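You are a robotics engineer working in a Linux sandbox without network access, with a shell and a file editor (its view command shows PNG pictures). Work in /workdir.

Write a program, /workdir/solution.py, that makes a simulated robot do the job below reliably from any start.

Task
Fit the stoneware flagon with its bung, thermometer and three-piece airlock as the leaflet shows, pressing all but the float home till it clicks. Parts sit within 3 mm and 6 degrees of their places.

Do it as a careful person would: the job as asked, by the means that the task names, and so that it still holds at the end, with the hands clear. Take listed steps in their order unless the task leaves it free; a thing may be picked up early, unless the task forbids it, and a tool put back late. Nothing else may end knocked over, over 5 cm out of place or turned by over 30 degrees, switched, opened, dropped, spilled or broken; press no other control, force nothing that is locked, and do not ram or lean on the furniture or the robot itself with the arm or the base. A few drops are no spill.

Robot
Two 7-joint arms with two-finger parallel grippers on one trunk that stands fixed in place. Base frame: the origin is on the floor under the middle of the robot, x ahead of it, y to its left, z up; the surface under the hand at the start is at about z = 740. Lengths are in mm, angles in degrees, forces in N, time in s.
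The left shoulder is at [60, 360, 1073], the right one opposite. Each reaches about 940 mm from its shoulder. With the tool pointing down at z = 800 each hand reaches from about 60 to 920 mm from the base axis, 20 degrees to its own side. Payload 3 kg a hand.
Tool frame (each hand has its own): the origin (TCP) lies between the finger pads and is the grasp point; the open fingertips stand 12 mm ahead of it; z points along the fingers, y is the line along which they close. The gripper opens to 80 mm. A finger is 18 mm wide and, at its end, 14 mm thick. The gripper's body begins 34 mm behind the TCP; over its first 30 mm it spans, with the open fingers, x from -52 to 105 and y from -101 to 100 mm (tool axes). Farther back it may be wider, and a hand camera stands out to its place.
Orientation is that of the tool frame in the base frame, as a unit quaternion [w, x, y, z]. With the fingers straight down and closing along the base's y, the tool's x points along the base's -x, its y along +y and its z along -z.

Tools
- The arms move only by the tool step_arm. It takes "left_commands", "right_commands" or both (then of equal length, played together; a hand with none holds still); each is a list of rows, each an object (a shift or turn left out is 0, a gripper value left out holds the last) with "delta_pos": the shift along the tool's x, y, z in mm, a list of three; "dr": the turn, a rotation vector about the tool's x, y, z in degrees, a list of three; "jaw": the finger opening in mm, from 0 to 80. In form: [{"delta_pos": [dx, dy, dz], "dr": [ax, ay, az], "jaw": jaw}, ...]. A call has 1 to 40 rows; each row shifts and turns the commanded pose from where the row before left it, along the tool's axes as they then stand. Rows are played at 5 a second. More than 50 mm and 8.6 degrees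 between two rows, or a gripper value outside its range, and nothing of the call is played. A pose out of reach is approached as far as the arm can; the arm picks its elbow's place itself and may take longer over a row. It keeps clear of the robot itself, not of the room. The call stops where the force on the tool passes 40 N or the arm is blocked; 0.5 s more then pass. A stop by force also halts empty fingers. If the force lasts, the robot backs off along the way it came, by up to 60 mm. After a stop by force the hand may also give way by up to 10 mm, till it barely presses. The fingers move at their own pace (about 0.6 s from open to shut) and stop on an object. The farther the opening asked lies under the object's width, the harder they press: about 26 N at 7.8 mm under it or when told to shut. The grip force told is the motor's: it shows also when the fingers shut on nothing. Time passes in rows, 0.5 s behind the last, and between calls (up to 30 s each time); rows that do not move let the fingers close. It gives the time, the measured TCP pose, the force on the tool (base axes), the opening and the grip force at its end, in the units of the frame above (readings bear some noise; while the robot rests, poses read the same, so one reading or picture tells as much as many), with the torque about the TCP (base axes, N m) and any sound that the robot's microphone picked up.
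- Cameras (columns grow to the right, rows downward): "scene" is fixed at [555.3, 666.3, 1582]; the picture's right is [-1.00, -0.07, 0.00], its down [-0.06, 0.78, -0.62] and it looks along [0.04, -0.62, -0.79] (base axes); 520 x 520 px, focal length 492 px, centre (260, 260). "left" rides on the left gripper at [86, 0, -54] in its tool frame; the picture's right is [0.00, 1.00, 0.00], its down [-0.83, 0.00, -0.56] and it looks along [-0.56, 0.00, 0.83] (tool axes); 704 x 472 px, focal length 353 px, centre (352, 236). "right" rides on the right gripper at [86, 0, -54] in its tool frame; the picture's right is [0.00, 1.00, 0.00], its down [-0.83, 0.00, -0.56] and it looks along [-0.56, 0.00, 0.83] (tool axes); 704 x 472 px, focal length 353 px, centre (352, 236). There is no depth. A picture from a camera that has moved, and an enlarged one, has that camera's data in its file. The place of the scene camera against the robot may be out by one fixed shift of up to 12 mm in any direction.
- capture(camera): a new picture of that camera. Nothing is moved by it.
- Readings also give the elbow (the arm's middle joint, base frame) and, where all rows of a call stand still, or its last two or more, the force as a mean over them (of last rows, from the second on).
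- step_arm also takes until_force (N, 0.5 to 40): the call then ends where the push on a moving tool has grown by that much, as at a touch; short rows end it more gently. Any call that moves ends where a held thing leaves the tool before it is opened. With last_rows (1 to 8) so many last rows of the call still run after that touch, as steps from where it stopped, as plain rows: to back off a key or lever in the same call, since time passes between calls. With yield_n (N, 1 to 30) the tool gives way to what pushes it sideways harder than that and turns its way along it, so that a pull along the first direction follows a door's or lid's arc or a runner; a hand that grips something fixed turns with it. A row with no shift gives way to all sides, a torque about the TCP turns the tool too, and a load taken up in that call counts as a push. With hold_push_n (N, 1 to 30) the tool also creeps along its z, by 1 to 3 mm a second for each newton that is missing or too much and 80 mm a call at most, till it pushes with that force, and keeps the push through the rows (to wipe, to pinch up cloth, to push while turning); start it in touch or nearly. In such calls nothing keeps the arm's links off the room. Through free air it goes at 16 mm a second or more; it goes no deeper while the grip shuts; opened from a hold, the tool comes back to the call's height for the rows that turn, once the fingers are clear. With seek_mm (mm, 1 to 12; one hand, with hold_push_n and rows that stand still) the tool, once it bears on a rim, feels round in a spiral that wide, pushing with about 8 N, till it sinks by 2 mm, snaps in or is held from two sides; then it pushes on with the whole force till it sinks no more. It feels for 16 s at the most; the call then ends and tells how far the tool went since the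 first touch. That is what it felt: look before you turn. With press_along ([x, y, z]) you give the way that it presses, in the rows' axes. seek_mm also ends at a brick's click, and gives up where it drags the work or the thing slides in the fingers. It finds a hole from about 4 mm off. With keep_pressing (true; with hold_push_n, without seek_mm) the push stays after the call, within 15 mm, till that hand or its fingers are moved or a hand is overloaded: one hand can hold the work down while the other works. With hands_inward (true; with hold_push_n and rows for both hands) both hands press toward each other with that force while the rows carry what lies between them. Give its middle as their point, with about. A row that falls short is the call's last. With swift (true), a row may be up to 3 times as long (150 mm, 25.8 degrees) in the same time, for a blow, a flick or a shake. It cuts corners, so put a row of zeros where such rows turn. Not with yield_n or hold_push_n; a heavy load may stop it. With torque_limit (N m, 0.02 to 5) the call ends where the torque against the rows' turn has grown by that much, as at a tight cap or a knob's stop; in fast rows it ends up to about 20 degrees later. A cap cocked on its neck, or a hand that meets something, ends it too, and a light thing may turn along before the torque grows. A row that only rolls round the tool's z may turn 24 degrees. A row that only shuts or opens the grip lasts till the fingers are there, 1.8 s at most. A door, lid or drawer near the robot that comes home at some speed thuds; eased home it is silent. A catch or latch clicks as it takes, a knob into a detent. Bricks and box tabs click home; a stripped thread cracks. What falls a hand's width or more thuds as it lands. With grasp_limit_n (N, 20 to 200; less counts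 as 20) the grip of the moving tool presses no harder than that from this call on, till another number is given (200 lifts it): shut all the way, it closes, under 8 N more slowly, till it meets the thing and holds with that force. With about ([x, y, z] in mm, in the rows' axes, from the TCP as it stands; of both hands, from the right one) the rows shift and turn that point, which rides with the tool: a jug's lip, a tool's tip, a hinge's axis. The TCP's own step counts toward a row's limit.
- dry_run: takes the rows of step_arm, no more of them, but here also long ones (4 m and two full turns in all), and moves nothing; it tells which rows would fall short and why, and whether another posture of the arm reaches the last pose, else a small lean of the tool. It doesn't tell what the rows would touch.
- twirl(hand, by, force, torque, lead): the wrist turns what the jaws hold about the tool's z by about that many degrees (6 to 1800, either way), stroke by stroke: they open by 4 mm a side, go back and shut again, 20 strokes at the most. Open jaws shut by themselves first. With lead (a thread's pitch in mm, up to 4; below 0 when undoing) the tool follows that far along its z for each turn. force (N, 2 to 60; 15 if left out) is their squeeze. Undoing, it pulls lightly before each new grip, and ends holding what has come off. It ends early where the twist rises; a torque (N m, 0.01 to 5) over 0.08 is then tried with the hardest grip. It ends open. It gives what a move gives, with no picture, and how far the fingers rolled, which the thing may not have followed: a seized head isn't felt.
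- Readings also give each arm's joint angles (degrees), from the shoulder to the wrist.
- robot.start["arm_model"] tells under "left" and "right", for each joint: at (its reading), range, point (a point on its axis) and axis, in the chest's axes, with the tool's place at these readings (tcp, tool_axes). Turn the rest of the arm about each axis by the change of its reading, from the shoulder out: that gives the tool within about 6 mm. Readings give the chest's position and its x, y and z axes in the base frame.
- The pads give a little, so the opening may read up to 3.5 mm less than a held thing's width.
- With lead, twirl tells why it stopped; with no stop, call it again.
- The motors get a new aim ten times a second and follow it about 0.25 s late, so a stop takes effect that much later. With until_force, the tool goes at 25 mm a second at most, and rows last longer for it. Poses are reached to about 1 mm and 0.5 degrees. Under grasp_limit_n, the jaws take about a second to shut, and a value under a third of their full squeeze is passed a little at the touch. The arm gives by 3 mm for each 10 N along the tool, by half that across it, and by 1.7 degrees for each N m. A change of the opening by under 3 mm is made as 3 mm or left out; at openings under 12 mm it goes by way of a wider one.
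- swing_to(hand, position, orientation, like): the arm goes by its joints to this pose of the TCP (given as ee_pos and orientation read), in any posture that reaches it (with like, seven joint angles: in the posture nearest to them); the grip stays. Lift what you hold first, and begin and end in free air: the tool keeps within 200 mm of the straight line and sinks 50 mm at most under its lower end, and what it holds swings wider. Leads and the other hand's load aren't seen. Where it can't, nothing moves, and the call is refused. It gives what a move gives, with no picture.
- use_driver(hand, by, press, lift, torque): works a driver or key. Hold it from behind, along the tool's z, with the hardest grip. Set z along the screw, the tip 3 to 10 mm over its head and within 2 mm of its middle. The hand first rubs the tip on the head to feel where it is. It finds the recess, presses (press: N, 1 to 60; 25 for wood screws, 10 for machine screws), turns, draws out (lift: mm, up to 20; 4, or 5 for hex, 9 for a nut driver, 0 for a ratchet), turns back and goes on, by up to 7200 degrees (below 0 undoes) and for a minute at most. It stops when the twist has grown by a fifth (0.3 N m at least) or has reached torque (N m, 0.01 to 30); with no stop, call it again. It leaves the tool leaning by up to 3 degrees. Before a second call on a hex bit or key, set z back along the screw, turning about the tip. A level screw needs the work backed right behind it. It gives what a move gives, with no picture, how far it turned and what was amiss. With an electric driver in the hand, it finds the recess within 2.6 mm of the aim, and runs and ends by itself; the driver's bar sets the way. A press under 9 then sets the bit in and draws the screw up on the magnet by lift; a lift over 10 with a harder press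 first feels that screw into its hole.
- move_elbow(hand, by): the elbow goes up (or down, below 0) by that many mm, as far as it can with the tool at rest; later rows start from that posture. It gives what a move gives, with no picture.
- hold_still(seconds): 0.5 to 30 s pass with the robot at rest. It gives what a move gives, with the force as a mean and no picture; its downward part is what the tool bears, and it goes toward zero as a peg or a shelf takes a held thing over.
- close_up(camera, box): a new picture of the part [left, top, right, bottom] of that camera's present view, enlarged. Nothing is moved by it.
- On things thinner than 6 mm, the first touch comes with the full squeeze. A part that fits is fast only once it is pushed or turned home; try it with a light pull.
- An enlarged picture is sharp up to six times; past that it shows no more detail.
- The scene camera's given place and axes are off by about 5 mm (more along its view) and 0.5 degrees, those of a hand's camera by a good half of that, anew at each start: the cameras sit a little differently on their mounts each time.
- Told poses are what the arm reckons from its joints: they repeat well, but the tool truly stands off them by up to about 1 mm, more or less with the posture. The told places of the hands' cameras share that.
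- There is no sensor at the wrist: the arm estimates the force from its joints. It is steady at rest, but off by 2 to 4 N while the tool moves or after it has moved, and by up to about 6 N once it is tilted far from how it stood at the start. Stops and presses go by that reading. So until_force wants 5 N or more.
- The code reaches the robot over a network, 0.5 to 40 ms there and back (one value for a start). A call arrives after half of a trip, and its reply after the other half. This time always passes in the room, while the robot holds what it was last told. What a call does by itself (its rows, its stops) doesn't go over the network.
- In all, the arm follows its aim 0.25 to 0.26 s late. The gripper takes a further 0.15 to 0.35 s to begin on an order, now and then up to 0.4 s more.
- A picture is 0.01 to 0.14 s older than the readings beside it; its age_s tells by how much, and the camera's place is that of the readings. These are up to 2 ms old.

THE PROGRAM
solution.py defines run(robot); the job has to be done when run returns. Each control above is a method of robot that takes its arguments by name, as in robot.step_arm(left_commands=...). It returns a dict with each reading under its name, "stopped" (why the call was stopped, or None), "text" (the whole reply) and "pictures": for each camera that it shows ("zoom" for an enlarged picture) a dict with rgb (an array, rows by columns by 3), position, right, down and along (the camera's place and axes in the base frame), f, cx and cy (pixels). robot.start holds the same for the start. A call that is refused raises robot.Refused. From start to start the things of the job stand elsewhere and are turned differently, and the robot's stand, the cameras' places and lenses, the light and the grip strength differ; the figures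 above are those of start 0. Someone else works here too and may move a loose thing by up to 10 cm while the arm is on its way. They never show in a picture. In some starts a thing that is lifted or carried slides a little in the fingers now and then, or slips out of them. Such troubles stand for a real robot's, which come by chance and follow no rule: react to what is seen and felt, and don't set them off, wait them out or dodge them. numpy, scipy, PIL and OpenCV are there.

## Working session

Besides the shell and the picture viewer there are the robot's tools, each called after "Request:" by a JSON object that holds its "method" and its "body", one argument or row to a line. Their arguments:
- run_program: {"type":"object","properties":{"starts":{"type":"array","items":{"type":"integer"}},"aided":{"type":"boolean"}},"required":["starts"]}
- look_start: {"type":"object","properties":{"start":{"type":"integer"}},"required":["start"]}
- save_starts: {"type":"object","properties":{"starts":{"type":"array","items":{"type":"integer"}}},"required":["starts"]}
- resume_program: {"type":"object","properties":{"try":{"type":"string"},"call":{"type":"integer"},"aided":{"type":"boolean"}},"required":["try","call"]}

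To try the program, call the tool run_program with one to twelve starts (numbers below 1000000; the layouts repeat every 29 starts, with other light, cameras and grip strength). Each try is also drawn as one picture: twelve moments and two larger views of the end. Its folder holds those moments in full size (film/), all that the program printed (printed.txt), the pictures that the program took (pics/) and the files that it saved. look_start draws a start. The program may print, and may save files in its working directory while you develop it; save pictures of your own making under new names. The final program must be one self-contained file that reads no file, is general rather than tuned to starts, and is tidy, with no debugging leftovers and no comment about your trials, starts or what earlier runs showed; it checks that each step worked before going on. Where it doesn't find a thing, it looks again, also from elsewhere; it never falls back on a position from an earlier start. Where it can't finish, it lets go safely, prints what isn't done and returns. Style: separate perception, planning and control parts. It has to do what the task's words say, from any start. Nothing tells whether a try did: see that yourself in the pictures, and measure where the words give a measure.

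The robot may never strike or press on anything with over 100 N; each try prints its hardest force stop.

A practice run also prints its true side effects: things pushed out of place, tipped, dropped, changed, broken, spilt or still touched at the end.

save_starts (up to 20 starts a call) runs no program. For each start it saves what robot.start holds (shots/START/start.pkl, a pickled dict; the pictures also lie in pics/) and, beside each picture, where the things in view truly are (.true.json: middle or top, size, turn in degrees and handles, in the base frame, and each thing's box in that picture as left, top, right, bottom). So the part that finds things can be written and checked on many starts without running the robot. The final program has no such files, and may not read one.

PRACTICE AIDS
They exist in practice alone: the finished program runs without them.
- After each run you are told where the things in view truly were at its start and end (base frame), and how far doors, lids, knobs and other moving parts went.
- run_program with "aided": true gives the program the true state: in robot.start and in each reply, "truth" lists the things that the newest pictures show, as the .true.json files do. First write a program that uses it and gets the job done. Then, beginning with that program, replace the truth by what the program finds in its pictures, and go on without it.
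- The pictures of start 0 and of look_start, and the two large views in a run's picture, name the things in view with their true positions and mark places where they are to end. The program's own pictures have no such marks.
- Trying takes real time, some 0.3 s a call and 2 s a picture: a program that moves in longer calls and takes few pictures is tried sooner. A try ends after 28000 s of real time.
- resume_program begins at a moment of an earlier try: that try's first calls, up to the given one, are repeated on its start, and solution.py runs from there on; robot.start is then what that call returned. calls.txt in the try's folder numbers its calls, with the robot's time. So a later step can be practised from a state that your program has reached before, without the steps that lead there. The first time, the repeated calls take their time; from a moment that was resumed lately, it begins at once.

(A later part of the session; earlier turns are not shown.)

```bash
cd /workdir && cat src/45_eyes.py src/50_plan.py
```

```text
def camera_pose(picture):
    return make_pose(picture["position"], np.transpose([picture["right"], picture["down"], picture["along"]]))


class Eyes:
    """Takes pictures with the hand cameras and keeps the scene up to date from them."""

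    def __init__(self, link, scene):
        self.link, self.scene = link, scene
        pictures = link.reading["pictures"]
        self.mounts = {hand: inverse(link.tool(hand)) @ camera_pose(pictures[hand]) for hand in HANDS}
        self.lenses = {hand: pictures[hand] for hand in HANDS}
        self.gains = {hand: table_gains(pictures[hand]["rgb"]) for hand in HANDS}
        self.corrections = {hand: np.eye(4) for hand in HANDS}
        for hand in HANDS:
            scene.widen_table(self._view(hand, pictures[hand]))

    def _view(self, hand, picture, pose=None):
        tool = self.link.tool(hand)
        screens = finger_solids(tool, self.link.opening(hand))
        if hand in self.scene.grips:
            name, hold = self.scene.grips[hand]
            screens.append((SHAPES[name], tool @ hold))
        pose = camera_pose(picture) if pose is None else pose
        return View(picture, pose @ self.corrections[hand], self.gains[hand], screens, hand)

    def wide(self, hand):
        view = self._view(hand, self.link.call("capture", camera=hand)["pictures"][hand])
        self.scene.widen_table(view)
        return view

    def zoom(self, hand, points, margin):
        """An enlarged picture of these points and so many mm around them."""
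        whole = self._view(hand, self.lenses[hand], self.link.tool(hand) @ self.mounts[hand])
        pixels, border = whole.project(points), margin * whole.pixels_per_mm(points.mean(axis=0))
        low, high = np.clip([pixels.min(axis=0) - border, pixels.max(axis=0) + border], 0, whole.size)
        half = whole.size * np.clip(((high - low) / whole.size).max(), 1 / 6, 1) / 2
        centre = np.clip((low + high) / 2, half, whole.size - half)
        box = np.concatenate([centre - half, centre + half]).tolist()
        return self._view(hand, self.link.call("close_up", camera=hand, box=box)["pictures"]["zoom"])

    def zoom_on(self, hand, name, pose, margin=10):
        return self.zoom(hand, carry(pose, SHAPES[name].hull()), margin)

    def finger_views(self, hand):
        """A picture of each pad, with the opening at which it was taken."""
        opening = self.link.opening(hand)
        pads = np.split(carry(self.link.tool(hand), finger_edges(opening).points), 2)
        return {self.zoom(hand, pad, 8): opening for pad in pads}

    def calibrate(self, hand, finger_views):
        """Learn from the look of the fingers how the camera truly sits on the hand."""
        tool, camera = self.link.tool(hand), next(iter(finger_views)).pose
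        seen, share, _ = fit_pose(finger_views, lambda view, pose: placed(finger_edges(finger_views[view]), pose), tool,
                               camera[:3, 3], (3, 3, 3, 0.15, 0.15, 0.15), (7, 5, 3, 2, 1, 0.5, 0.3))
        if share > 0.6:
            self.corrections[hand] = inverse(camera) @ tool @ inverse(seen) @ camera
        return share > 0.6

    def confirm(self, hand, name):
        """Measure a thing closely where it is believed to be; False if it isn't there."""
        guess, others = self.scene.poses[name], self.scene.solids(but=[name])
        if name == "flagon" and self.scene.fitted:
            return self.confirm_assembly(hand)
        fit = fit_resting(self.zoom_on(hand, name, guess), name, guess, others)
        if fit.share > LOOKS[name].good:
            self.scene.place(name, fit.pose)
        return fit.share > LOOKS[name].good

    def confirm_assembly(self, hand):
        """Measure the flagon's place and turn by the parts that stand in it."""
        stack, guess = self.scene.assembly(), self.scene.poses["flagon"]
        points = carry(guess, stack.hull())
        view = self.zoom(hand, points[points[:, 2] > TABLE_Z + SHAPES["flagon"].length - 1], 8)
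        fit = fit_shape(view, stack, guess, (8, 8, 0.05, 0.05, 0.05, 10), self.scene.solids(but=self.scene.fitted), 5.0)
        found = fit.share > 0.45 and fit.count > 60
        if found:
            self.scene.hole_line = fit.pose[:3, 0]
            self.scene.place("flagon", fit.pose)
        return found

    def search(self, view, name):
        """Look for a thing all over a picture just taken, and at the likely places more closely."""
        others, good = self.scene.solids(but=[name]), LOOKS[name].good
        guesses = [pose for score, pose in self.scene.candidates(view, name)[:12] if score > 0.35]
        for _ in range(3):
            if not guesses:
                break
            here = [np.linalg.norm(middle(name, pose) - middle(name, guesses[0])) < SHAPES[name].size + 15
                    for pose in guesses]
            close = self.zoom_on(view.hand, name, guesses[0], margin=25)
            fit = max((fit_either_way(close, name, guess, others) for guess in itertools.compress(guesses, here)),
                      key=lambda fit: fit.share)
            if fit.share > good:
                self.scene.place(name, fit.pose)
                return True
            guesses = [guess for guess, near in zip(guesses, here) if not near]
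        return False

    def take_stock(self, hand):
        """Forget the things that are no longer where they were, and search for all that are missing."""
        view = self.wide(hand)
        for name in LOOKS:
            if name in self.scene.poses and name not in self.scene.fitted and self.scene.is_gone(view, name):
                self.scene.forget(name)
        for name in self.scene.missing():
            self.search(view, name)
        return view

    def track(self, hand, name):
        """Take stock, and measure one thing closely wherever in the view it now is; False if it isn't found."""
        view = self.take_stock(hand)
        if name not in self.scene.poses:
            return False
        if not self.confirm(hand, name):
            self.scene.forget(name)
            if not (self.search(view, name) and self.confirm(hand, name)):
                self.scene.forget(name)
        return name in self.scene.poses

    def measure_hold(self, hand):
        """Measure how the part lies in the fingers; False if it can't be made out."""
        name, hold = self.scene.grips.pop(hand)
        tool = self.link.tool(hand)
        view = self.zoom_on(hand, name, tool @ hold, margin=16)
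        if name == "bung":
            view.unsquash(tool, self.link.opening(hand), 2 * SHAPES[name].radius)
        fit = fit_held(view, name, tool, tool @ hold, self.scene.solids())
        self.scene.grips[hand] = name, inverse(tool) @ fit.pose if fit.share > 0.45 else hold
        return fit.share > 0.45

    def find_at_seat(self, hand, name):
        """Look for a part at its seat, home or not; False if it isn't there."""
        seat, depth = self.scene.seat(name), FITTINGS[name].depth
        view = self.zoom_on(hand, name, shifted(seat, Z * 4), margin=12)
        others = self.scene.solids(but=[name, "cup" if name == "float" else name])
        fit = max((fit_shape(view, SHAPES[name], shifted(seat, Z * height), (0.5, 0.5, 4, 2, 2, 10), others, 3.0)
                   for height in np.arange(0, min(depth, 30), 4.0)), key=support)
        if fit.share > 0.4:
            self.scene.place(name, fit.pose)
        return fit.share > 0.4


# ======================================================================================
# Planning
# ======================================================================================
# A station is a tool pose whose fingers close along a level line: [x, y, z, yaw, tilt].  At yaw 0
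# and tilt 0 the fingers point down with the camera on the robot's side; a tilt raises the camera.

DOWN = np.diag([-1.0, 1.0, -1.0])
SIDE = {"left": 1, "right": -1}
CAMERA = np.array([87.0, 0.0, -54.0])
WRIST_TURNS = (-205.0, 115.0)
REACH = 716.0       # from the shoulder to the middle of the wrist
STEEP = 50.0        # from this tilt on, the hand comes in from the side
LEAST_GAP = 1.0
GRIP_WIDTHS = {"bung": 57, "thermometer": 12, "cup": 32, "float": 21, "cap": 38}

# A way to have a hand at a part: its station, the part's pose in the tool frame, how far short of
# home the part is let go, and the station from which the hand looks at the place beforehand.
Option = namedtuple("Option", "cost hand station hold short look", defaults=(0.0, None))


def station_pose(station):
    return make_pose(station[:3], turn(Z, station[3]) @ turn(Y, station[4]) @ DOWN)


def station_at(point, in_tool, yaw, tilt):
    """The station that brings a point of the tool frame to a point of the base frame."""
    station = np.array([0, 0, 0, yaw, tilt], float)
    station[:3] = point - carry(station_pose(station), in_tool)
    return station


def at_height(station, height):
    return np.array([*station[:2], height, *station[3:]])


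def bearing(vector):
    return float(np.degrees(np.arctan2(vector[1], vector[0])))


def nearest_turn(degrees, near, period=360.0):
    return degrees + period * round((near - degrees) / period)


def upright_tilt(hold):
    """The tilt of the tool at which the part that it holds stands upright."""
    return float(np.degrees(np.arctan2(hold[0, 2], -hold[2, 2])))


def centred(hold):
    """The hold once the pads have drawn the part's axis into their middle plane."""
    axis = unit(hold[:3, 2] * [1, 0, 1])
    return make_pose(hold[:3, 3] * [1, 0, 1], axes_along(axis, hold[:3, 0]))


def between(start, goal, count):
    return [start + (goal - start) * share for share in np.arange(1, count + 1) / count]


def rows_through(start, poses):
    """The rows of step_arm that lead from one pose through the others."""
    steps = [inverse(before) @ after for before, after in zip([start] + poses, poses)]
    return [{"delta_pos": step[:3, 3].tolist(), "dr": turn_between(np.eye(4), step).tolist()} for step in steps]


def hand_balls(openings):
    """Balls (x, y, z, radius) that fill the hand, with the fingers at each of the openings."""
    balls = [(0, y, -55, 21) for y in np.linspace(-81, 81, 13)]
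    balls += [(0, y, -90, 27) for y in np.linspace(-78, 78, 5)]
    balls += [(-40, 0, -63, 23), (92, 0, -68, 28), (55, 0, -88, 25), (0, 65, -132, 32), (0, -65, -132, 32),
              (0, 0, -130, 50), (0, 0, -175, 55), (0, 0, -215, 65), (0, 0, -250, 62)]
    for z, inner, outer in ((12, 0, 14.3), (3, 0, 14.3), (-6, 0, 16), (-16, 8, 21), (-27, 8, 26)):
        balls += [(x, side * (opening / 2 + y), z, 0) for opening in openings for side in (-1, 1)
                  for x in (-9, 0, 9) for y in (inner, (inner + outer) / 2, outer)]
    return np.array(balls, float)


def pad_dip(rotation, way):
    """How far the pads stand out from their middle along a way."""
    return 9 * (abs(rotation[:, 0] @ way) + abs(rotation[:, 2] @ way))


class Planner:
    """Chooses hands, grasps and ways that are in reach and keep clear of everything."""

    def __init__(self, link, scene):
        self.link, self.scene = link, scene

    # -- the arm and its room

    def arm_bearing(self, hand, position):
        return bearing(position[:3] - self.link.shoulder(hand))

    def station(self, hand):
        """The station at which the hand stands now."""
        tool = self.link.tool(hand)
        near = self.arm_bearing(hand, tool[:3, 3]) + SIDE[hand] * self.link.wrist_turn(hand)
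        return np.array([*tool[:3, 3], nearest_turn(bearing(tool[:3, 1]) - 90, near),
                         np.degrees(np.arctan2(tool[2, 0], -tool[2, 2]))])

    def wrist_turn(self, hand, station):
        return SIDE[hand] * (station[3] - self.arm_bearing(hand, station))

    def yaws(self, hand, position, tilt, offset=0.0, step=15):
        """The yaws, at offset plus whole steps, that the wrist allows."""
        low, high = WRIST_TURNS[0], WRIST_TURNS[1] + (45 if tilt > STEEP else 0)
        return [yaw for yaw in offset + np.arange(-540, 540, step)
                if low < self.wrist_turn(hand, np.array([*position, yaw])) < high]

    def wrist(self, hand, tool):
        behind = carry(tool, -207 * Z)
        return behind + 88 * axes_along(tool[:3, 2], self.link.shoulder(hand) - behind)[:, 0]

    def balls_at(self, hand, stations, balls):
        """The balls at each station, and two more for the wrist and the forearm."""
        centres = []
        for tool in map(station_pose, stations):
            wrist = self.wrist(hand, tool)
            forearm = wrist + 110 * unit(unit(self.link.shoulder(hand) - wrist) + 0.4 * Z)
            centres.append(np.vstack([carry(tool, balls[:, :3]), wrist, forearm]))
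        return np.array(centres), np.append(balls[:, 3], [70, 65])

    def gaps(self, hand, stations, balls):
        """For each station, the room left to the table, the walls and each thing."""
        centres, radii = self.balls_at(hand, stations, balls)
        columns = [centres[..., 2] - TABLE_Z, self.scene.wall_gap(centres)]
        for shape, pose in self.scene.obstacles():
            local = into(pose, centres)
            distance = np.linalg.norm(local - shape.centre, axis=-1) - shape.size
            near = distance - radii < 30
            distance[near] = shape.distance(local[near])
            columns.append(distance)
        return np.stack([(column - radii).min(axis=1) for column in columns], axis=1)

    def costs(self, hand, stations, balls):
        """How awkward each station is; infinite where it is out of reach or the hand has no room."""
        gaps, costs = self.gaps(hand, stations, balls), []
        for station, gap in zip(stations, gaps):
            reach = np.linalg.norm(self.wrist(hand, station_pose(station)) - self.link.shoulder(hand))
            easy_turn = 90 if station[4] > STEEP else -15
            cost = (max(0, reach - 640, 340 - reach) / 30 + ((self.wrist_turn(hand, station) - easy_turn) / 110) ** 2
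                    + (station[4] / 50) ** 2 + np.maximum(16 - gap[1:], 0).sum() / 5)
            costs.append(cost if reach < REACH and gap.min() > LEAST_GAP else np.inf)
        return costs

    def load_balls(self, grip, opening=80.0):
        if grip is None:
            return hand_balls([opening])
        name, hold = grip
        points = carry(hold, SHAPES[name].hull())
        return np.vstack([hand_balls([GRIP_WIDTHS[name]]), np.pad(points, ((0, 0), (0, 1)))])

    # -- ways

    def turning_stations(self, hand, station):
        """Where the hand swings up from a steep tilt: side on, and well within reach."""
        if station[4] <= STEEP:
            return []
        shoulder, spot = self.link.shoulder(hand), station.copy()
        spot[:2] = shoulder[:2] + (station[:2] - shoulder[:2]) * min(1, 600 / np.linalg.norm(station[:2] - shoulder[:2]))
        if self.wrist_turn(hand, station) > 0:
            spot[3] = self.arm_bearing(hand, station) + SIDE[hand] * 90
        return [spot, spot * [1, 1, 1, 1, 0]]

    def clear_height(self, hand, stations, balls):
        """The height from which the hand passes above all things at these stations."""
        centres, radii = self.balls_at(hand, [at_height(station, 0) for station in stations], balls)
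        return self.scene.top() + 15 - (centres[..., 2] - radii).min()

    def route(self, hand, start, goal, grip=None):
        """Stations that lead up, across above the things and down to the goal; None if there is no room."""
        corners = [start, goal]
        if min(start[4], goal[4]) <= STEEP or abs(start[3] - goal[3]) > 45:
            corners[1:1] = self.turning_stations(hand, start) + self.turning_stations(hand, goal)[::-1]
        balls = self.load_balls(grip)
        across = [at_height(station, 0) for pair in zip(corners, corners[1:]) for station in between(*pair, 8)]
        lowest = max(start[2], goal[2])
        if np.abs(start - goal)[[0, 1, 3, 4]].max() > 45:
            lowest = max(lowest, self.clear_height(hand, across + [start], balls))
        for height in lowest + np.array([0, 25, 50, 90, 140, 200]):
            if self.gaps(hand, [at_height(station, height) for station in across], balls).min() > 8:
                above = at_height(goal, np.clip(self.clear_height(hand, [goal], balls), goal[2], height))
                return [at_height(corner, height) for corner in corners] + [above, goal]
        return None

    def in_reach(self, hand, stops):
        """Whether the arm can go from where it is through the stops, each given as (station, grip)."""
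        way = [self.station(hand)]
        for goal, grip in stops:
            route = self.route(hand, way[-1], goal, grip)
            if route is None:
                return False
            for station in route:
                if np.abs(station - way[-1]).max() > 1:
                    way += between(way[-1], station, 1 + int(np.abs(station - way[-1])[3:].sum() // 70))
        rows = rows_through(self.link.tool(hand), [station_pose(station) for station in way[1:]])
        try:
            return not rows or "short" not in self.link.call("dry_run", **{f"{hand}_commands": rows})["text"]
        except self.link.robot.Refused:
            return False

    def look_station(self, hand, point, station, grip=None):
        """A station from which the camera sees the point past the fingers and what they hold."""
        ray = turn(Y, -14 if grip else -25)[:, 2]
        tilts = np.clip(station[4], -25, 60), np.clip(station[4], -10, 10)
        stations = [station_at(point, CAMERA + distance * ray, station[3], tilt)
                    for distance in (210, 260, 330) for tilt in tilts]
        clear = self.gaps(hand, stations, self.load_balls(grip)).min(axis=1) > 12
        return stations[int(clear.argmax())]

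    # -- grasps and placements

    def grasp(self, name, yaw, tilt):
        """The station at which the pads take the part as high as they must, at about this yaw."""
        part = self.scene.poses[name]
        if abs(part[2, 2]) < 0.7:
            yaw = nearest_turn(bearing(part[:3, 2]), yaw, 180)
        rotation = station_pose([0, 0, 0, yaw, tilt])[:3, :3]
        pad = carry(part, Z * (FITTINGS[name].finger_stop + pad_dip(rotation, part[:3, 2])))
        pad[2] = max(pad[2], TABLE_Z + 1.5 + pad_dip(rotation, Z))
        return station_at(pad, Z * PAD_Z, yaw, tilt)

    def picks(self, hand, name):
        part, options = self.scene.poses[name], []
        lying = abs(part[2, 2]) < 0.7
        for tilt in (0, -15, -28, 15, 30, 45):
            yaws = self.yaws(hand, part[:3, 3], tilt, *((bearing(part[:3, 2]), 180) if lying else ()))
            stations = [self.grasp(name, yaw, tilt) for yaw in yaws]
            for station, cost in zip(stations, self.costs(hand, stations, hand_balls([GRIP_WIDTHS[name] + 20]))):
                hold = inverse(station_pose(station)) @ part
                pad = into(hold, Z * PAD_Z)
                cost += 0.3 * max(0, pad[2] + 4 - SHAPES[name].length) + 0.3 * np.hypot(*pad[:2])
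                cost += max(0, 16 - angle(CAMERA - carry(hold, Z * SHAPES[name].length), hold[:3, 2])) / 4
                options.append(Option(cost, hand, station, hold))
        return [option for option in options if option.cost < np.inf]

    def placements(self, hand, name, hold, openings=None):
        """Ways to bring a part that is held so into its seat, each as deep as the hand has room for."""
        tilt, seat = upright_tilt(hold), self.scene.seat(name)[:3, 3]
        if not -62 < tilt < 108:
            return []
        balls = hand_balls(openings or [GRIP_WIDTHS[name] - 1, GRIP_WIDTHS[name] + 10])
        yaws, options = self.yaws(hand, seat, tilt), []
        for share in (0, 0.15, 0.3, 0.5, 0.7):
            short = share * FITTINGS[name].depth
            stations = [station_at(seat + Z * short, hold[:3, 3], yaw, tilt) for yaw in yaws]
            costs = self.costs(hand, stations, balls) if stations else []
            options += [Option(cost + 8 * share + 3 * (share > 0), hand, station, hold, short)
                        for station, cost in zip(stations, costs) if cost < np.inf]
            yaws = [yaw for yaw, cost in zip(yaws, costs) if cost == np.inf]
        return options

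    def set_downs(self, hand, name, hold):
        """Ways to put a part that is held so on a free spot of the table that both hands reach."""
        leans = [lean for lean in LOOKS[name].rests if lean or name != "thermometer"]
        wanted = [nearest_turn(upright_tilt(hold) + sign * lean, 0) for lean in leans for sign in (-1, 1)]
        tilt = np.clip(min(wanted, key=lambda tilt: abs(tilt - 10)), -25, 45)
        balls, stations = self.load_balls((name, hold)), []
        for x in range(440, 700, 60):
            for y in range(-300, 301, 60):
                spot = np.array([x, y, TABLE_Z + 15])
                if all(shape.distance(into(pose, spot)) > 90 for shape, pose in self.scene.obstacles()):
                    stations += [np.array([x, y, 0, self.arm_bearing(hand, spot) + yaw, tilt]) for yaw in (0, 60, -60)]
        if not stations:
            return []
        height = TABLE_Z + 1.5 - (carry(station_pose(stations[0]), balls[:, :3])[:, 2] - balls[:, 3]).min()
        stations = [at_height(station, height) for station in stations]
        costs = self.costs(hand, stations, hand_balls([GRIP_WIDTHS[name] + 20]))
        return [Option(cost + np.hypot(station[0] - 500, station[1]) / 100, hand, station, hold)
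                for station, cost in zip(stations, costs) if cost < np.inf]

    def pairs(self, name, hands, placements_for):
        """(cost, pick, placement) for all ways to move a part, best first."""
        found = []
        for hand in hands:
            by_tilt = {}
            for pick in self.picks(hand, name):
                key = round(upright_tilt(pick.hold) / 8)
                if key not in by_tilt:
                    by_tilt[key] = placements_for(hand, name, pick.hold)
                found += [(pick.cost + place.cost + abs(pick.station[3] - place.station[3]) / 200,
                           pick, place._replace(hold=pick.hold)) for place in by_tilt[key]]
        return sorted(found, key=lambda pair: pair[0])

    def hole_line_for_cup(self):
        """The bung's turn at which the thermometer will stand behind the cup, as the cup's hand sees it."""
        trial = Planner(self.link, copy.deepcopy(self.scene))
        trial.scene.poses["bung"] = shifted(self.scene.seat("bung"), -BIG_HOLE * self.scene.hole_line)
        pairs = trial.pairs("cup", HANDS, trial.placements) if "cup" in self.scene.poses else []
        if pairs:
            return unit(station_pose(pairs[0][2].station)[:3, 2] * [1, 1, 0])
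        return heading(self.arm_bearing("right", self.scene.poses["flagon"][:3, 3]))

    def spin_cost(self, name, place):
        if name != "bung":
            return 0.0
        return (angle((station_pose(place.station) @ place.hold)[:3, 0], self.scene.hole_line) / 15) ** 2

    def with_look(self, option, name, grip=None):
        """The option, with the station from which to look at the part, or at its seat if it is held."""
        point = middle(name, self.scene.poses[name]) if grip is None else self.scene.entrance(name)
        return option._replace(look=self.look_station(option.hand, point, option.station, grip))

    def first_in_reach(self, plans, limit=30):
        """The first plan whose stops the arm can go through; plans that share a hopeless start are skipped."""
        starts = {}
        for option, stops in plans:
            key = (option.hand, *np.round(stops[0][0]))
            if starts.get(key, 0) >= 3:
                continue
            if self.in_reach(option.hand, stops):
                return option
            starts[key] = starts.get(key, 0) + 1
            if sum(starts.values()) >= limit:
                break
        return None

    def pick_to_fit(self, name, hands):
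        """A grasp with which the same hand can go on to fit the part, or None."""
        def plans():
            pairs = self.pairs(name, hands, self.placements)
            for _, pick, place in sorted(pairs, key=lambda pair: pair[0] + self.spin_cost(name, pair[2])):
                grip = name, pick.hold
                pick, place = self.with_look(pick, name), self.with_look(place, name, grip)
                yield pick, [(pick.look, None), (pick.station, None), (place.look, grip), (place.station, grip)]
        return self.first_in_reach(plans())

    def pick_to_move(self, name, hands):
        """Any grasp of the part, or None."""
        picks = sorted((pick for hand in hands for pick in self.picks(hand, name)), key=lambda pick: pick.cost)
        picks = (self.with_look(pick, name) for pick in picks)
        return self.first_in_reach((pick, [(pick.look, None), (pick.station, None)]) for pick in picks)

    def place_held(self, hand):
        """How to fit the part that the hand holds, or None."""
        grip = name, hold = self.scene.grips[hand]
        yaw = self.station(hand)[3]
        places = sorted(self.placements(hand, name, hold),
                        key=lambda place: place.cost + self.spin_cost(name, place) + abs(place.station[3] - yaw) / 100)
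        places = (self.with_look(place, name, grip) for place in places)
        return self.first_in_reach((place, [(place.look, grip), (place.station, grip)]) for place in places)

    def set_down_held(self, hand):
        grip = name, hold = self.scene.grips[hand]
        places = sorted(self.set_downs(hand, name, hold), key=lambda place: place.cost)
        return self.first_in_reach((place, [(place.station, grip)]) for place in places)

    def tamp(self, name, opening):
        """How to set the fingertips on the top of a part in its seat, or None."""
        places = []
        for tilt in (0, -20, -35):
            axis = turn(Y, -tilt) @ -Z
            top = np.array([-9 * np.sign(tilt), 0, 12])
            hold = make_pose(top - axis * SHAPES[name].length, axes_along(axis))
            scene = copy.deepcopy(self.scene)
            del scene.poses[name]
            places += [place for hand in HANDS for place in Planner(self.link, scene).placements(hand, name, hold, [opening])
                       if place.short == 0]
        places = (place._replace(look=self.look_station(place.hand, self.scene.entrance(name), place.station))
                  for place in sorted(places, key=lambda place: place.cost))
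        return self.first_in_reach((place, [(place.look, None), (place.station, None)]) for place in places)
```

```bash
cd /workdir && cat src/60_control.py src/90_dev.py mk.sh ed.py dev.py script.py
```

```text
# ======================================================================================
# Control
# ======================================================================================

MAX_PUSH = 34.0
TRIES = 4
UP = np.eye(5)[2]
OTHER = {"left": "right", "right": "left"}
PARKING = {hand: np.array([330, SIDE[hand] * 450, 1130, 0, 0], float) for hand in HANDS}
VIEWPOINTS = [(hand, np.array([x, SIDE[hand] * y, z, SIDE[hand] * yaw, tilt], float))
              for x, y, z, yaw, tilt in ((430, 220, 1100, 0, 0), (640, 330, 1100, -70, 10), (420, 200, 1100, 0, 35),
                                         (700, 100, 1110, -20, 10), (620, 420, 1100, 40, 15), (740, 250, 1100, -150, 15))
              for hand in HANDS]
# Where the tip feels for a hole that it missed: along the camera's view, and across it.
FEELS = ((0, 0), (0, 0), (1.6, 0), (-1.6, 0), (0, 1.6), (0, -1.6), (3.2, 0), (-3.2, 0))


class Setback(Exception):
    """A step did not work out; the job takes stock and tries again."""


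class Arms:
    """Moves the hands, and notices when a move is stopped or a part is lost."""

    def __init__(self, link, scene, planner):
        self.link, self.scene, self.planner = link, scene, planner

    def play(self, hand, rows, **limits):
        """Play rows; gives why they were stopped, if they were."""
        stopped = None
        while rows and not stopped:
            stopped = self.link.call("step_arm", **{f"{hand}_commands": rows[:40]}, **limits)["stopped"]
            rows = rows[40:]
        if hand in self.scene.grips:
            name = self.scene.grips[hand][0]
            if self.link.opening(hand) < 2.0:
                del self.scene.grips[hand]
                raise Setback(f"the {name} slipped out of the fingers")
        return stopped

    def set_jaws(self, hand, opening):
        self.play(hand, [{"jaw": float(np.clip(opening, 0, 80))}, {}, {}])

    def move(self, hand, goal, **limits):
        """Go straight to a station, easing in and out; gives why the move was stopped, if it was."""
        start = self.planner.station(hand)
        way, swing = np.linalg.norm((goal - start)[:3]), np.linalg.norm((goal - start)[3:])
        if way < 2.5 and swing < 1:
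            return None
        share = np.linspace(0, 1, 2 + int(max(way / (22 if hand in self.scene.grips else 30), swing / 5.2)))[1:]
        poses = [station_pose(start + (goal - start) * part) for part in share ** 2 * (3 - 2 * share)]
        return self.play(hand, rows_through(self.link.tool(hand), [station_pose(start)] + poses), **limits)

    def go(self, hand, goal):
        """Go to a station by a way that is clear of the things."""
        route = self.planner.route(hand, self.planner.station(hand), goal, self.scene.grips.get(hand))
        if route is None:
            raise Setback("there is no free way")
        for station in route:
            stopped = self.move(hand, station, **({"until_force": 12} if station is goal else {}))
            if stopped or np.abs(self.planner.station(hand) - station).max() > 10:
                raise Setback(f"the {hand} hand did not arrive ({stopped})")

    def shift(self, hand, shift, step=5.0, **limits):
        """Move by a short way in the base frame, without turning."""
        count = 1 + int(np.linalg.norm(shift) / step)
        row = {"delta_pos": (np.asarray(shift) @ self.link.tool(hand)[:3, :3] / count).tolist()}
        return self.play(hand, [row] * count, **limits)

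    def bring(self, hand, in_tool, point, **limits):
        """Shift a point of the tool frame to a point of the base frame."""
        return self.shift(hand, point - carry(self.link.tool(hand), in_tool), **limits)

    def set_upright(self, hand, hold, point):
        """Stand the held part upright, with its tip at the point."""
        tool = self.link.tool(hand)
        axis = (tool @ hold)[:3, 2]
        swing = unit(np.cross(axis, Z)) * angle(axis, Z)
        tip = carry(tool, hold[:3, 3])
        poses = [nudged(tool, tip, change) for change in
                 between(np.zeros(6), np.append(point - tip, swing), 2 + int(angle(axis, Z) / 3))]
        self.play(hand, rows_through(tool, poses))

    def press(self, hand, lowest):
        """Push straight down in small steps till it clicks, the push is hard or the TCP is this low; then ease off."""
        start, pushed = self.link.tool(hand)[2, 3], 0.0
        while (not self.link.clicks and self.link.force(hand)[2] < MAX_PUSH
               and self.link.tool(hand)[2, 3] > lowest and pushed < 45):
            self.shift(hand, -1.2 * Z)
            pushed += 1.2
        self.shift(hand, Z * (pushed - (start - self.link.tool(hand)[2, 3]) + 1.5), step=3.0)

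    def park(self, hand):
        if np.abs(self.planner.station(hand) - PARKING[hand]).max() > 10:
            self.go(hand, PARKING[hand])


class Job:
    """The steps of the leaflet, each checked before the next."""

    def __init__(self, robot):
        self.link, self.scene = Link(robot), Scene()
        self.eyes, self.planner = Eyes(self.link, self.scene), Planner(self.link, self.scene)
        self.arms = Arms(self.link, self.scene, self.planner)
        self.calibrated = set()

    # -- finding

    def calibrate(self, hand):
        views = {}
        for opening in (20, 80):
            self.arms.set_jaws(hand, opening)
            views.update(self.eyes.finger_views(hand))
        if self.eyes.calibrate(hand, views):
            self.calibrated.add(hand)

    def survey(self, names):
        """Look from one viewpoint after another till these things are found."""
        for hand, station in VIEWPOINTS:
            if len(self.calibrated) == 2 and all(name in self.scene.poses for name in names):
                return
            self.arms.park(OTHER[hand])
            if hand not in self.scene.grips and self.planner.in_reach(hand, [(station, None)]):
                self.arms.go(hand, station)
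                if hand not in self.calibrated:
                    self.calibrate(hand)
                self.eyes.take_stock(hand)
        if not all(name in self.scene.poses for name in names):
            raise Setback("not found: " + ", ".join(name for name in names if name not in self.scene.poses))

    def visit(self, option):
        """Bring a hand to the station from which it looks at its work, with the other one out of the way."""
        self.arms.park(OTHER[option.hand])
        self.arms.go(option.hand, option.look)

    def track(self, hand, name):
        """Measure a thing closely from here; gives how far it is from where it was believed to be."""
        before = self.scene.poses[name]
        if not self.eyes.track(hand, name):
            raise Setback(f"the {name} is not where it was")
        after = self.scene.poses[name]
        return np.linalg.norm(after[:3, 3] - before[:3, 3]) + angle(after[:3, 2], before[:3, 2])

    # -- picking up and putting down

    def pick_up(self, name, pick):
        hand = pick.hand
        self.visit(pick)
        self.arms.set_jaws(hand, GRIP_WIDTHS[name] + 20)
        if self.track(hand, name) > 15:
            raise Setback(f"the {name} has moved")
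        station = self.planner.grasp(name, *pick.station[3:])
        if self.planner.gaps(hand, [station], hand_balls([self.link.opening(hand)])).min() < 0:
            raise Setback(f"something is in the way of the {name}")
        self.arms.go(hand, station + 3 * UP)
        if not self.eyes.confirm(hand, name):
            self.scene.forget(name)
            raise Setback(f"the {name} is not between the fingers")
        station = self.planner.grasp(name, *station[3:])
        if np.abs(station - self.planner.station(hand)).max() > 9:
            raise Setback(f"the fingers did not get round the {name}")
        self.arms.bring(hand, np.zeros(3), station[:3], until_force=8)
        self.arms.set_jaws(hand, 0)
        hold = inverse(self.link.tool(hand)) @ self.scene.poses.pop(name)
        if self.link.opening(hand) < 0.7 * GRIP_WIDTHS[name]:
            raise Setback(f"the fingers missed the {name}")
        self.scene.grips[hand] = name, centred(hold)
        self.link.clicks = 0
        self.arms.shift(hand, Z * (45 if name == "thermometer" else 30), step=12.0)
        self.check_hold(hand)

    def check_hold(self, hand):
        if not self.eyes.measure_hold(hand):
            raise Setback(f"the {self.scene.grips[hand][0]} can't be made out in the fingers")
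        return self.scene.grips[hand][1]

    def let_go(self, hand):
        name = self.scene.grips.pop(hand)[0]
        self.arms.set_jaws(hand, GRIP_WIDTHS[name] + 10)

    def set_down(self, hand):
        name, place = self.scene.grips[hand][0], self.planner.set_down_held(hand)
        if place is None:
            raise Setback(f"there is no room to put the {name} down")
        self.arms.park(OTHER[hand])
        self.arms.go(hand, place.station + 25 * UP)
        self.arms.bring(hand, np.zeros(3), place.station[:3] - 2 * Z, step=3.0, until_force=6)
        self.let_go(hand)
        self.arms.shift(hand, 120 * Z, step=15.0)
        self.arms.set_jaws(hand, 80)
        self.eyes.take_stock(hand)

    # -- fitting

    def enter(self, hand, name, short):
        """Lead the held part into its seat till it is so far short of home or meets resistance."""
        depth = FITTINGS[name].depth
        for along, across in FEELS:
            hold = self.check_hold(hand)
            if angle((self.link.tool(hand) @ hold)[:3, 2], Z) > 15:
                raise Setback(f"the {name} has swung in the fingers")
            closing = self.link.tool(hand)[:3, 1]
            entrance = self.scene.entrance(name) + along * np.cross(closing, Z) + across * closing
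            self.arms.set_upright(hand, hold, entrance + 12 * Z)
            for height in (7, 2.5):
                self.arms.bring(hand, hold[:3, 3], entrance + height * Z)
            self.arms.bring(hand, hold[:3, 3], entrance - (depth - short) * Z, step=2.5, until_force=6)
            if entrance[2] - carry(self.link.tool(hand), hold[:3, 3])[2] > depth - short - 5:
                return
            self.arms.bring(hand, hold[:3, 3], entrance + 12 * Z)
        raise Setback(f"the {name} does not go in")

    def insert(self, hand):
        """Fit the part that the hand holds, and press it home as far as the grip allows."""
        name = self.scene.grips[hand][0]
        for _ in range(4):
            self.survey(["flagon"])
            place = self.planner.place_held(hand)
            if place is None:
                return self.set_down(hand)
            self.visit(place)
            moved, hold = self.track(hand, "flagon"), self.check_hold(hand)
            if moved < 8 and np.abs(hold - place.hold)[:3, 3].max() + abs(upright_tilt(hold) - place.station[4]) < 5:
                break
        self.arms.go(hand, station_at(self.scene.entrance(name) + 20 * Z, hold[:3, 3], place.station[3],
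                                      upright_tilt(hold)))
        if self.scene.is_gone(self.eyes.wide(hand), "flagon"):
            self.scene.forget("flagon")
            raise Setback("the flagon has moved")
        self.enter(hand, name, place.short)
        if FITTINGS[name].clicks and place.short == 0:
            tool = self.link.tool(hand)
            left = carry(tool, self.scene.grips[hand][1][:3, 3])[2] - self.scene.seat(name)[2, 3]
            self.arms.press(hand, tool[2, 3] - left - 3.0)
        self.let_go(hand)
        self.arms.shift(hand, 40 * Z, step=10.0)
        self.inspect(name, place)

    def tamp(self, name):
        """Press a part that stands in its seat home with the fingertips."""
        opening = 18 if name == "cup" else 0
        place = self.planner.tamp(name, opening)
        if place is None:
            raise Setback(f"the top of the {name} is out of reach")
        hand, tip, seat = place.hand, place.hold[:3, 3], self.scene.seat(name)[:3, 3]
        self.visit(place)
        if self.track(hand, "flagon") > 8:
            raise Setback("the flagon has moved")
        self.arms.set_jaws(hand, opening)
        self.arms.go(hand, station_at(seat + Z * (self.scene.off_seat(name)[1] + 12), tip, *place.station[3:]))
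        self.arms.bring(hand, tip, seat, step=2.5, until_force=6)
        self.arms.press(hand, station_at(seat, tip, *place.station[3:])[2] - 4.0)
        self.arms.shift(hand, 40 * Z, step=10.0)
        self.inspect(name, place)

    def inspect(self, name, place):
        """Look at a part that has been fitted; it counts as home if it has clicked and stands true."""
        self.visit(place)
        self.arms.set_jaws(place.hand, 80)
        self.scene.poses.pop(name, None)
        if not self.eyes.find_at_seat(place.hand, name):
            raise Setback(f"the {name} is not in its seat")
        beside, above, lean = self.scene.off_seat(name)
        if beside < 3 and above < 3 and lean < 6 and (self.link.clicks or not FITTINGS[name].clicks):
            self.scene.fitted.append(name)
            self.scene.turn_holes(self.scene.poses["bung"][:3, 0])
            self.eyes.confirm(place.hand, "flagon")

    def attempt(self, name):
        """One try at a step of the leaflet, from whatever state the last one left."""
        if not self.scene.holder(name):
            self.open_hands()
            self.survey(["flagon", name])
            beside, above, lean = self.scene.off_seat(name)
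            if beside < 6 and above > -5 and lean < 12:
                return self.tamp(name)
            if name == "bung":
                self.scene.turn_holes(self.planner.hole_line_for_cup())
            pick = self.planner.pick_to_fit(name, HANDS) or self.planner.pick_to_move(name, HANDS)
            if pick is None:
                raise Setback(f"the {name} is out of reach")
            self.pick_up(name, pick)
        self.insert(self.scene.holder(name))

    def open_hands(self):
        for hand in HANDS:
            if self.link.opening(hand) < 75:
                self.arms.park(hand)
                self.arms.set_jaws(hand, 80)

    def fit(self, name):
        for _ in range(TRIES):
            try:
                self.attempt(name)
            except Setback as setback:
                print(f"{name}: {setback}")
            if name in self.scene.fitted:
                return True
        return False

    def finish(self):
        """Put down whatever is held, and take both hands away."""
        for hand in HANDS:
            try:
                if hand in self.scene.grips:
                    self.set_down(hand)
                self.arms.park(hand)
            except Setback as setback:
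                print(setback)

    def run(self):
        for hand in HANDS:
            self.arms.move(hand, PARKING[hand])
        try:
            self.survey(list(LOOKS))
        except Setback as setback:
            print(setback)
        done = list(itertools.takewhile(self.fit, PARTS))
        self.finish()
        print("All parts are fitted." if len(done) == len(PARTS) else "Not fitted: " + ", ".join(PARTS[len(done):]))


def run(robot):
    Job(robot).run()




# ---- development harness (not part of the final program)
import pickle, time, traceback
_LOG = open("log.txt", "w")
_NAMES = {'stoneware flagon': 'flagon', 'airlock float': 'float', 'two-hole bung': 'bung', 'thermometer': 'thermometer',
          'airlock cup': 'cup', 'airlock cap': 'cap', 'oak block': 'block', 'leaflet': 'leaflet'}
_TRUTH, _STATE = {}, {"n": 0, "clock": 0, "pic": 0}
np.set_printoptions(precision=1, suppress=True, linewidth=200)
def log(*a): print(f"[{_STATE['n']} t{_STATE['clock']:.0f}]", *a, file=_LOG, flush=True)
_print = print
def print(*a, **k):
    _print(*a, **k)
    if "file" not in k: log("PRINT", *a)
_call = Link.call
def _logged_call(self, control, **arguments):
    _STATE["n"] += 1
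    try: reply = _call(self, control, **arguments)
    except self.robot.Refused as e:
        log("REFUSED", control, e); raise
    _STATE["clock"] = self.reading["clock"]
    if control in ("capture", "close_up"):
        _TRUTH.clear()
        for t in reply.get("truth") or []: _TRUTH[_NAMES.get(t["name"])] = t
    if control == "dry_run": log("  dry", len(next(iter(arguments.values()))), reply["text"][:230].replace("\n", " "))
    if control == "step_arm":
        hand = "left" if "left_commands" in arguments else "right"
        extra = [l[:250] for l in reply["text"].splitlines() if not l.startswith(("left", "right", "chest", "clock", "stops so far"))]
        log("  step", hand[0], len(arguments[hand + "_commands"]), np.array(reply[hand + "_ee_pos"]), "F", self.force(hand), "w", self.opening(hand),
            "J", np.round(reply[hand + "_joint angles"]).astype(int), "el", np.round(reply[hand + "_elbow"]).astype(int), extra or "")
    return reply
Link.call = _logged_call
def _error(name, pose):
    t = _TRUTH.get(name)
    if not t: return ""
    tilt = angle(pose[:3, 2], Z)
    return f"ERR {middle(name, pose) - t['centre']} tilt {tilt:.1f}/{t['tilt']}"
def _picture(view, name, pose, tag, others, shape):
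    im = np.clip(view.rgb[:, :, ::-1], 0, 255).astype("u1").copy()
    e = seen_edges(view, shape, pose, 4 / view.pixels_per_mm(middle(name, pose)), list(others) + view.screens)
    for u, v in view.project(e.points):
        if abs(u) < 5000 and abs(v) < 5000: cv2.circle(im, (int(u * 16), int(v * 16)), 10, (0, 255, 255), -1, cv2.LINE_AA, 4)
    cv2.putText(im, f"{_STATE['n']} {tag}", (4, 18), 0, 0.6, (255, 255, 0), 2)
    cv2.imwrite(f"o{_STATE['n']:04d}_{name}.jpg", im)
_FITS = []
_fit_shape = fit_shape
def fit_shape(view, shape, guess, doubt, others=(), *a, **k):
    out = _fit_shape(view, shape, guess, doubt, others, *a, **k)
    _FITS.append((out[1], view, ([n for n in SHAPES if SHAPES[n] is shape] + ['flagon'])[0], out[0], others, guess, shape, out))
    return out
def _wrap_eyes(method):
    plain = getattr(Eyes, method)
    def wrapped(self, *a):
        _FITS.clear()
        out = plain(self, *a)
        if _FITS:
            share, view, name, pose, others, guess, shape, fit = max(_FITS, key=(lambda f: f[0]) if method == 'search' else (lambda f: support(f[7])))
            extra = ""
            if method == "measure_hold":
                hold = self.scene.grips[a[0]][1]; pose = self.link.tool(a[0]) @ hold
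                extra = f"pad {into(hold, Z * PAD_Z)} tip {hold[:3, 3]} tilt {upright_tilt(hold):.1f} roll {np.degrees(hold[1, 2]):.1f}"
            if method == "find_at_seat": extra = f"off seat {middle(name, pose) - middle(name, self.scene.seat(name))}"
            if isinstance(shape, Stack): extra = f"holes {bearing(pose[:3, 0]):.1f} true {_TRUTH.get('bung', {}).get('yaw')} " + _error("bung", pose @ make_pose(Z * 102))
            log(method, name, out is not None and out is not False, "shares", [round(f[0], 2) for f in _FITS], "n", fit.count, middle(name, pose), _error(name, pose), extra)
            _picture(view, name, pose, f"{method} {share:.2f}", others, shape)
            if method != "search":
                rgb = (view.rgb / self.gains[view.hand]).round().astype("u1")
                pickle.dump(dict(method=method, name=name, png=cv2.imencode(".png", rgb)[1], f=view.focal, centre=view.centre, pose=view.pose, gains=self.gains[view.hand],
                                 tool=self.link.tool(view.hand), opening=self.link.opening(view.hand), poses=dict(self.scene.poses), grips=dict(self.scene.grips),
                                 fitted=list(self.scene.fitted), guess=_FITS[0][5], fit=pose, truth=dict(_TRUTH)), open(f"v{_STATE['n']:04d}.pkl", "wb"))
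        elif method != "search": log(method, a[:1], out)
        return out
    setattr(Eyes, method, wrapped)
for _m in ("confirm", "search", "measure_hold", "find_at_seat", "calibrate"): _wrap_eyes(_m)
def _wrap_planner(method):
    plain = getattr(Planner, method)
    def wrapped(self, *a):
        t0 = time.time(); out = plain(self, *a)
        log("PLAN", method, a, out if not isinstance(out, Option) else (round(out.cost, 1), out.hand, out.station, "theta", round(upright_tilt(out.hold)), "short", out.short), f"{time.time() - t0:.1f}s")
        return out
    setattr(Planner, method, wrapped)
for _m in ("pick_to_fit", "pick_to_move", "place_held", "set_down_held", "tamp", "hole_line_for_cup"): _wrap_planner(_m)
_forget = Scene.forget
def _logged_forget(self, name):
    log("forget", name); _forget(self, name)
Scene.forget = _logged_forget
_is_gone = Scene.is_gone
def _logged_gone(self, view, name):
    out = _is_gone(self, view, name)
    if out:
        log("GONE", name, _error(name, self.poses[name])); _picture(view, name, self.poses[name], "gone", [], SHAPES[name])
    return out
Scene.is_gone = _logged_gone
import os
_attempt = Job.attempt
def _saved_attempt(self, name):
    state = dict(scene=self.scene.__dict__, eyes={k: v for k, v in self.eyes.__dict__.items() if k not in ("link", "scene")},
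                 reading={k: v for k, v in self.link.reading.items() if k != "pictures"}, clicks=self.link.clicks, n=_STATE["n"], calibrated=self.calibrated)
    pickle.dump(state, open(f"state{_STATE['n']:04d}_{name}.pkl", "wb"))
    log("ATTEMPT", name)
    return _attempt(self, name)
Job.attempt = _saved_attempt
_run = run
def run(robot):
    if not os.path.exists("/workdir/resume.pkl"):
        return _run(robot)
    state = pickle.load(open("/workdir/resume.pkl", "rb"))
    job = Job.__new__(Job)
    job.link, job.scene, job.eyes = Link(robot), Scene(), Eyes.__new__(Eyes)
    job.link.reading = {**state["reading"], **robot.start}; job.link.clicks = state["clicks"]
    job.scene.__dict__.update(state["scene"]); job.eyes.__dict__.update(state["eyes"], link=job.link, scene=job.scene)
    job.planner = Planner(job.link, job.scene); job.arms = Arms(job.link, job.scene, job.planner); job.calibrated = state["calibrated"]
    _STATE["n"] = state["n"]
    if os.path.exists("/workdir/script.py"):
        return exec(open("/workdir/script.py").read(), {**globals(), "job": job})
    print(list(itertools.takewhile(job.fit, [name for name in PARTS if name not in job.scene.fitted])))
    job.finish()
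#!/bin/bash
cd /workdir
if [ "$1" = final ]; then cat src/[1-8]*.py > solution.py; else cat src/*.py > solution.py; fi
python3 -m py_compile solution.py && wc -l solution.py
def edit(path, pairs):
    path='/workdir/src/'+path
    s=open(path).read()
    for a,b in pairs:
        assert s.count(a)==1,(path,a,s.count(a))
        s=s.replace(a,b)
    open(path,'w').write(s)
def between(path, start, end, new):
    path='/workdir/src/'+path
    s=open(path).read()
    assert s.count(start)==1,(start,s.count(start))
    i=s.index(start); j=len(s) if end is None else s.index(end,i+1)
    open(path,'w').write(s[:i]+new+s[j:])
import glob,pickle,json,time
def build(upto=99):
    return ''.join(open(f).read() for f in sorted(glob.glob('/workdir/src/*.py')) if int(f.split('/')[-1][:2])<=upto)
exec(compile(build(89),'built','exec'))
from mont import mont
np.set_printoptions(precision=2,suppress=True,linewidth=160)
def told(pic): return make_pose(pic['position'],np.stack([pic['right'],pic['down'],pic['along']],1))
def draw(view,items,spacing=0.7,others=()):
    im=np.clip(view.rgb[:,:,::-1],0,255).astype('u1').copy()
    for shape,pose in items:
        e=seen_edges(view,shape,pose,max(spacing,3/view.pixels_per_mm(carry(pose,shape.centre))),list(others)+view.screens)
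        for u,v in view.project(e.points):
            if abs(u)<5000 and abs(v)<5000: cv2.circle(im,(int(u*16),int(v*16)),10,(0,255,255),-1,cv2.LINE_AA,4)
    return im
NAMES={'stoneware flagon':'flagon','airlock float':'float','two-hole bung':'bung','thermometer':'thermometer','airlock cup':'cup','airlock cap':'cap','oak block':'block','leaflet':'leaflet'}
def true_pose(t):
    n=NAMES[t['name']]; sh=SHAPES[n]; c=np.array(t['centre'],float)
    R=turn(Z,t['yaw'])
    if t['tilt']>45: R=R@turn(X,-90)
    return make_pose(c-R@Z*t['size'][2]/2,R)
MOUNTS=pickle.load(open('/workdir/v/mounts.pkl','rb'))
def cview(s,h,pr,pic,G):
    T=make_pose(*pr); return View(pic,T@MOUNTS[s,h]@inverse(T)@told(pic),G)

def load_view(path):
    d=pickle.load(open(path,'rb'))
    rgb=cv2.imdecode(d['png'],1)
    v=View(dict(rgb=rgb,f=d['f'],cx=d['centre'][0]+.5,cy=d['centre'][1]+.5),d['pose'],d['gains'],finger_solids(d['tool'],d['opening']))
    return d,v
name='cap'
pick=job.planner.pick_to_fit(name,HANDS); job.pick_up(name,pick); hand=pick.hand
place=job.planner.place_held(hand); job.visit(place); job.track(hand,'flagon'); hold=job.check_hold(hand)
job.arms.go(hand, station_at(job.scene.entrance(name) + 20 * Z, hold[:3, 3], place.station[3], upright_tilt(hold)))
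true=np.array([506.2,12.3,0])
for off in [(1.8,0),(0,-2),(-2.2,2),(3,1),(0,2.5),(-1.5,-1)]:
    hold=job.check_hold(hand)
    e=job.scene.entrance(name); e[:2]=true[:2]+off
    job.arms.set_upright(hand,hold,e+12*Z)
    job.eyes.confirm(hand,'flagon')
    job.arms.bring(hand,hold[:3,3],e+2*Z)
    log('OFF',off)
    r=job.link.call('step_arm',**{hand+'_commands':[{}]*3},hold_push_n=8,seek_mm=4,press_along=(-job.link.tool(hand)[2,:3]).tolist())
    log('text',[l for l in r['text'].splitlines() if not l.startswith(('left_j','right','chest'))])
    if job.link.clicks: break
    job.arms.shift(hand,6*Z); job.arms.bring(hand,hold[:3,3],e+12*Z)
job.check_hold(hand)
```

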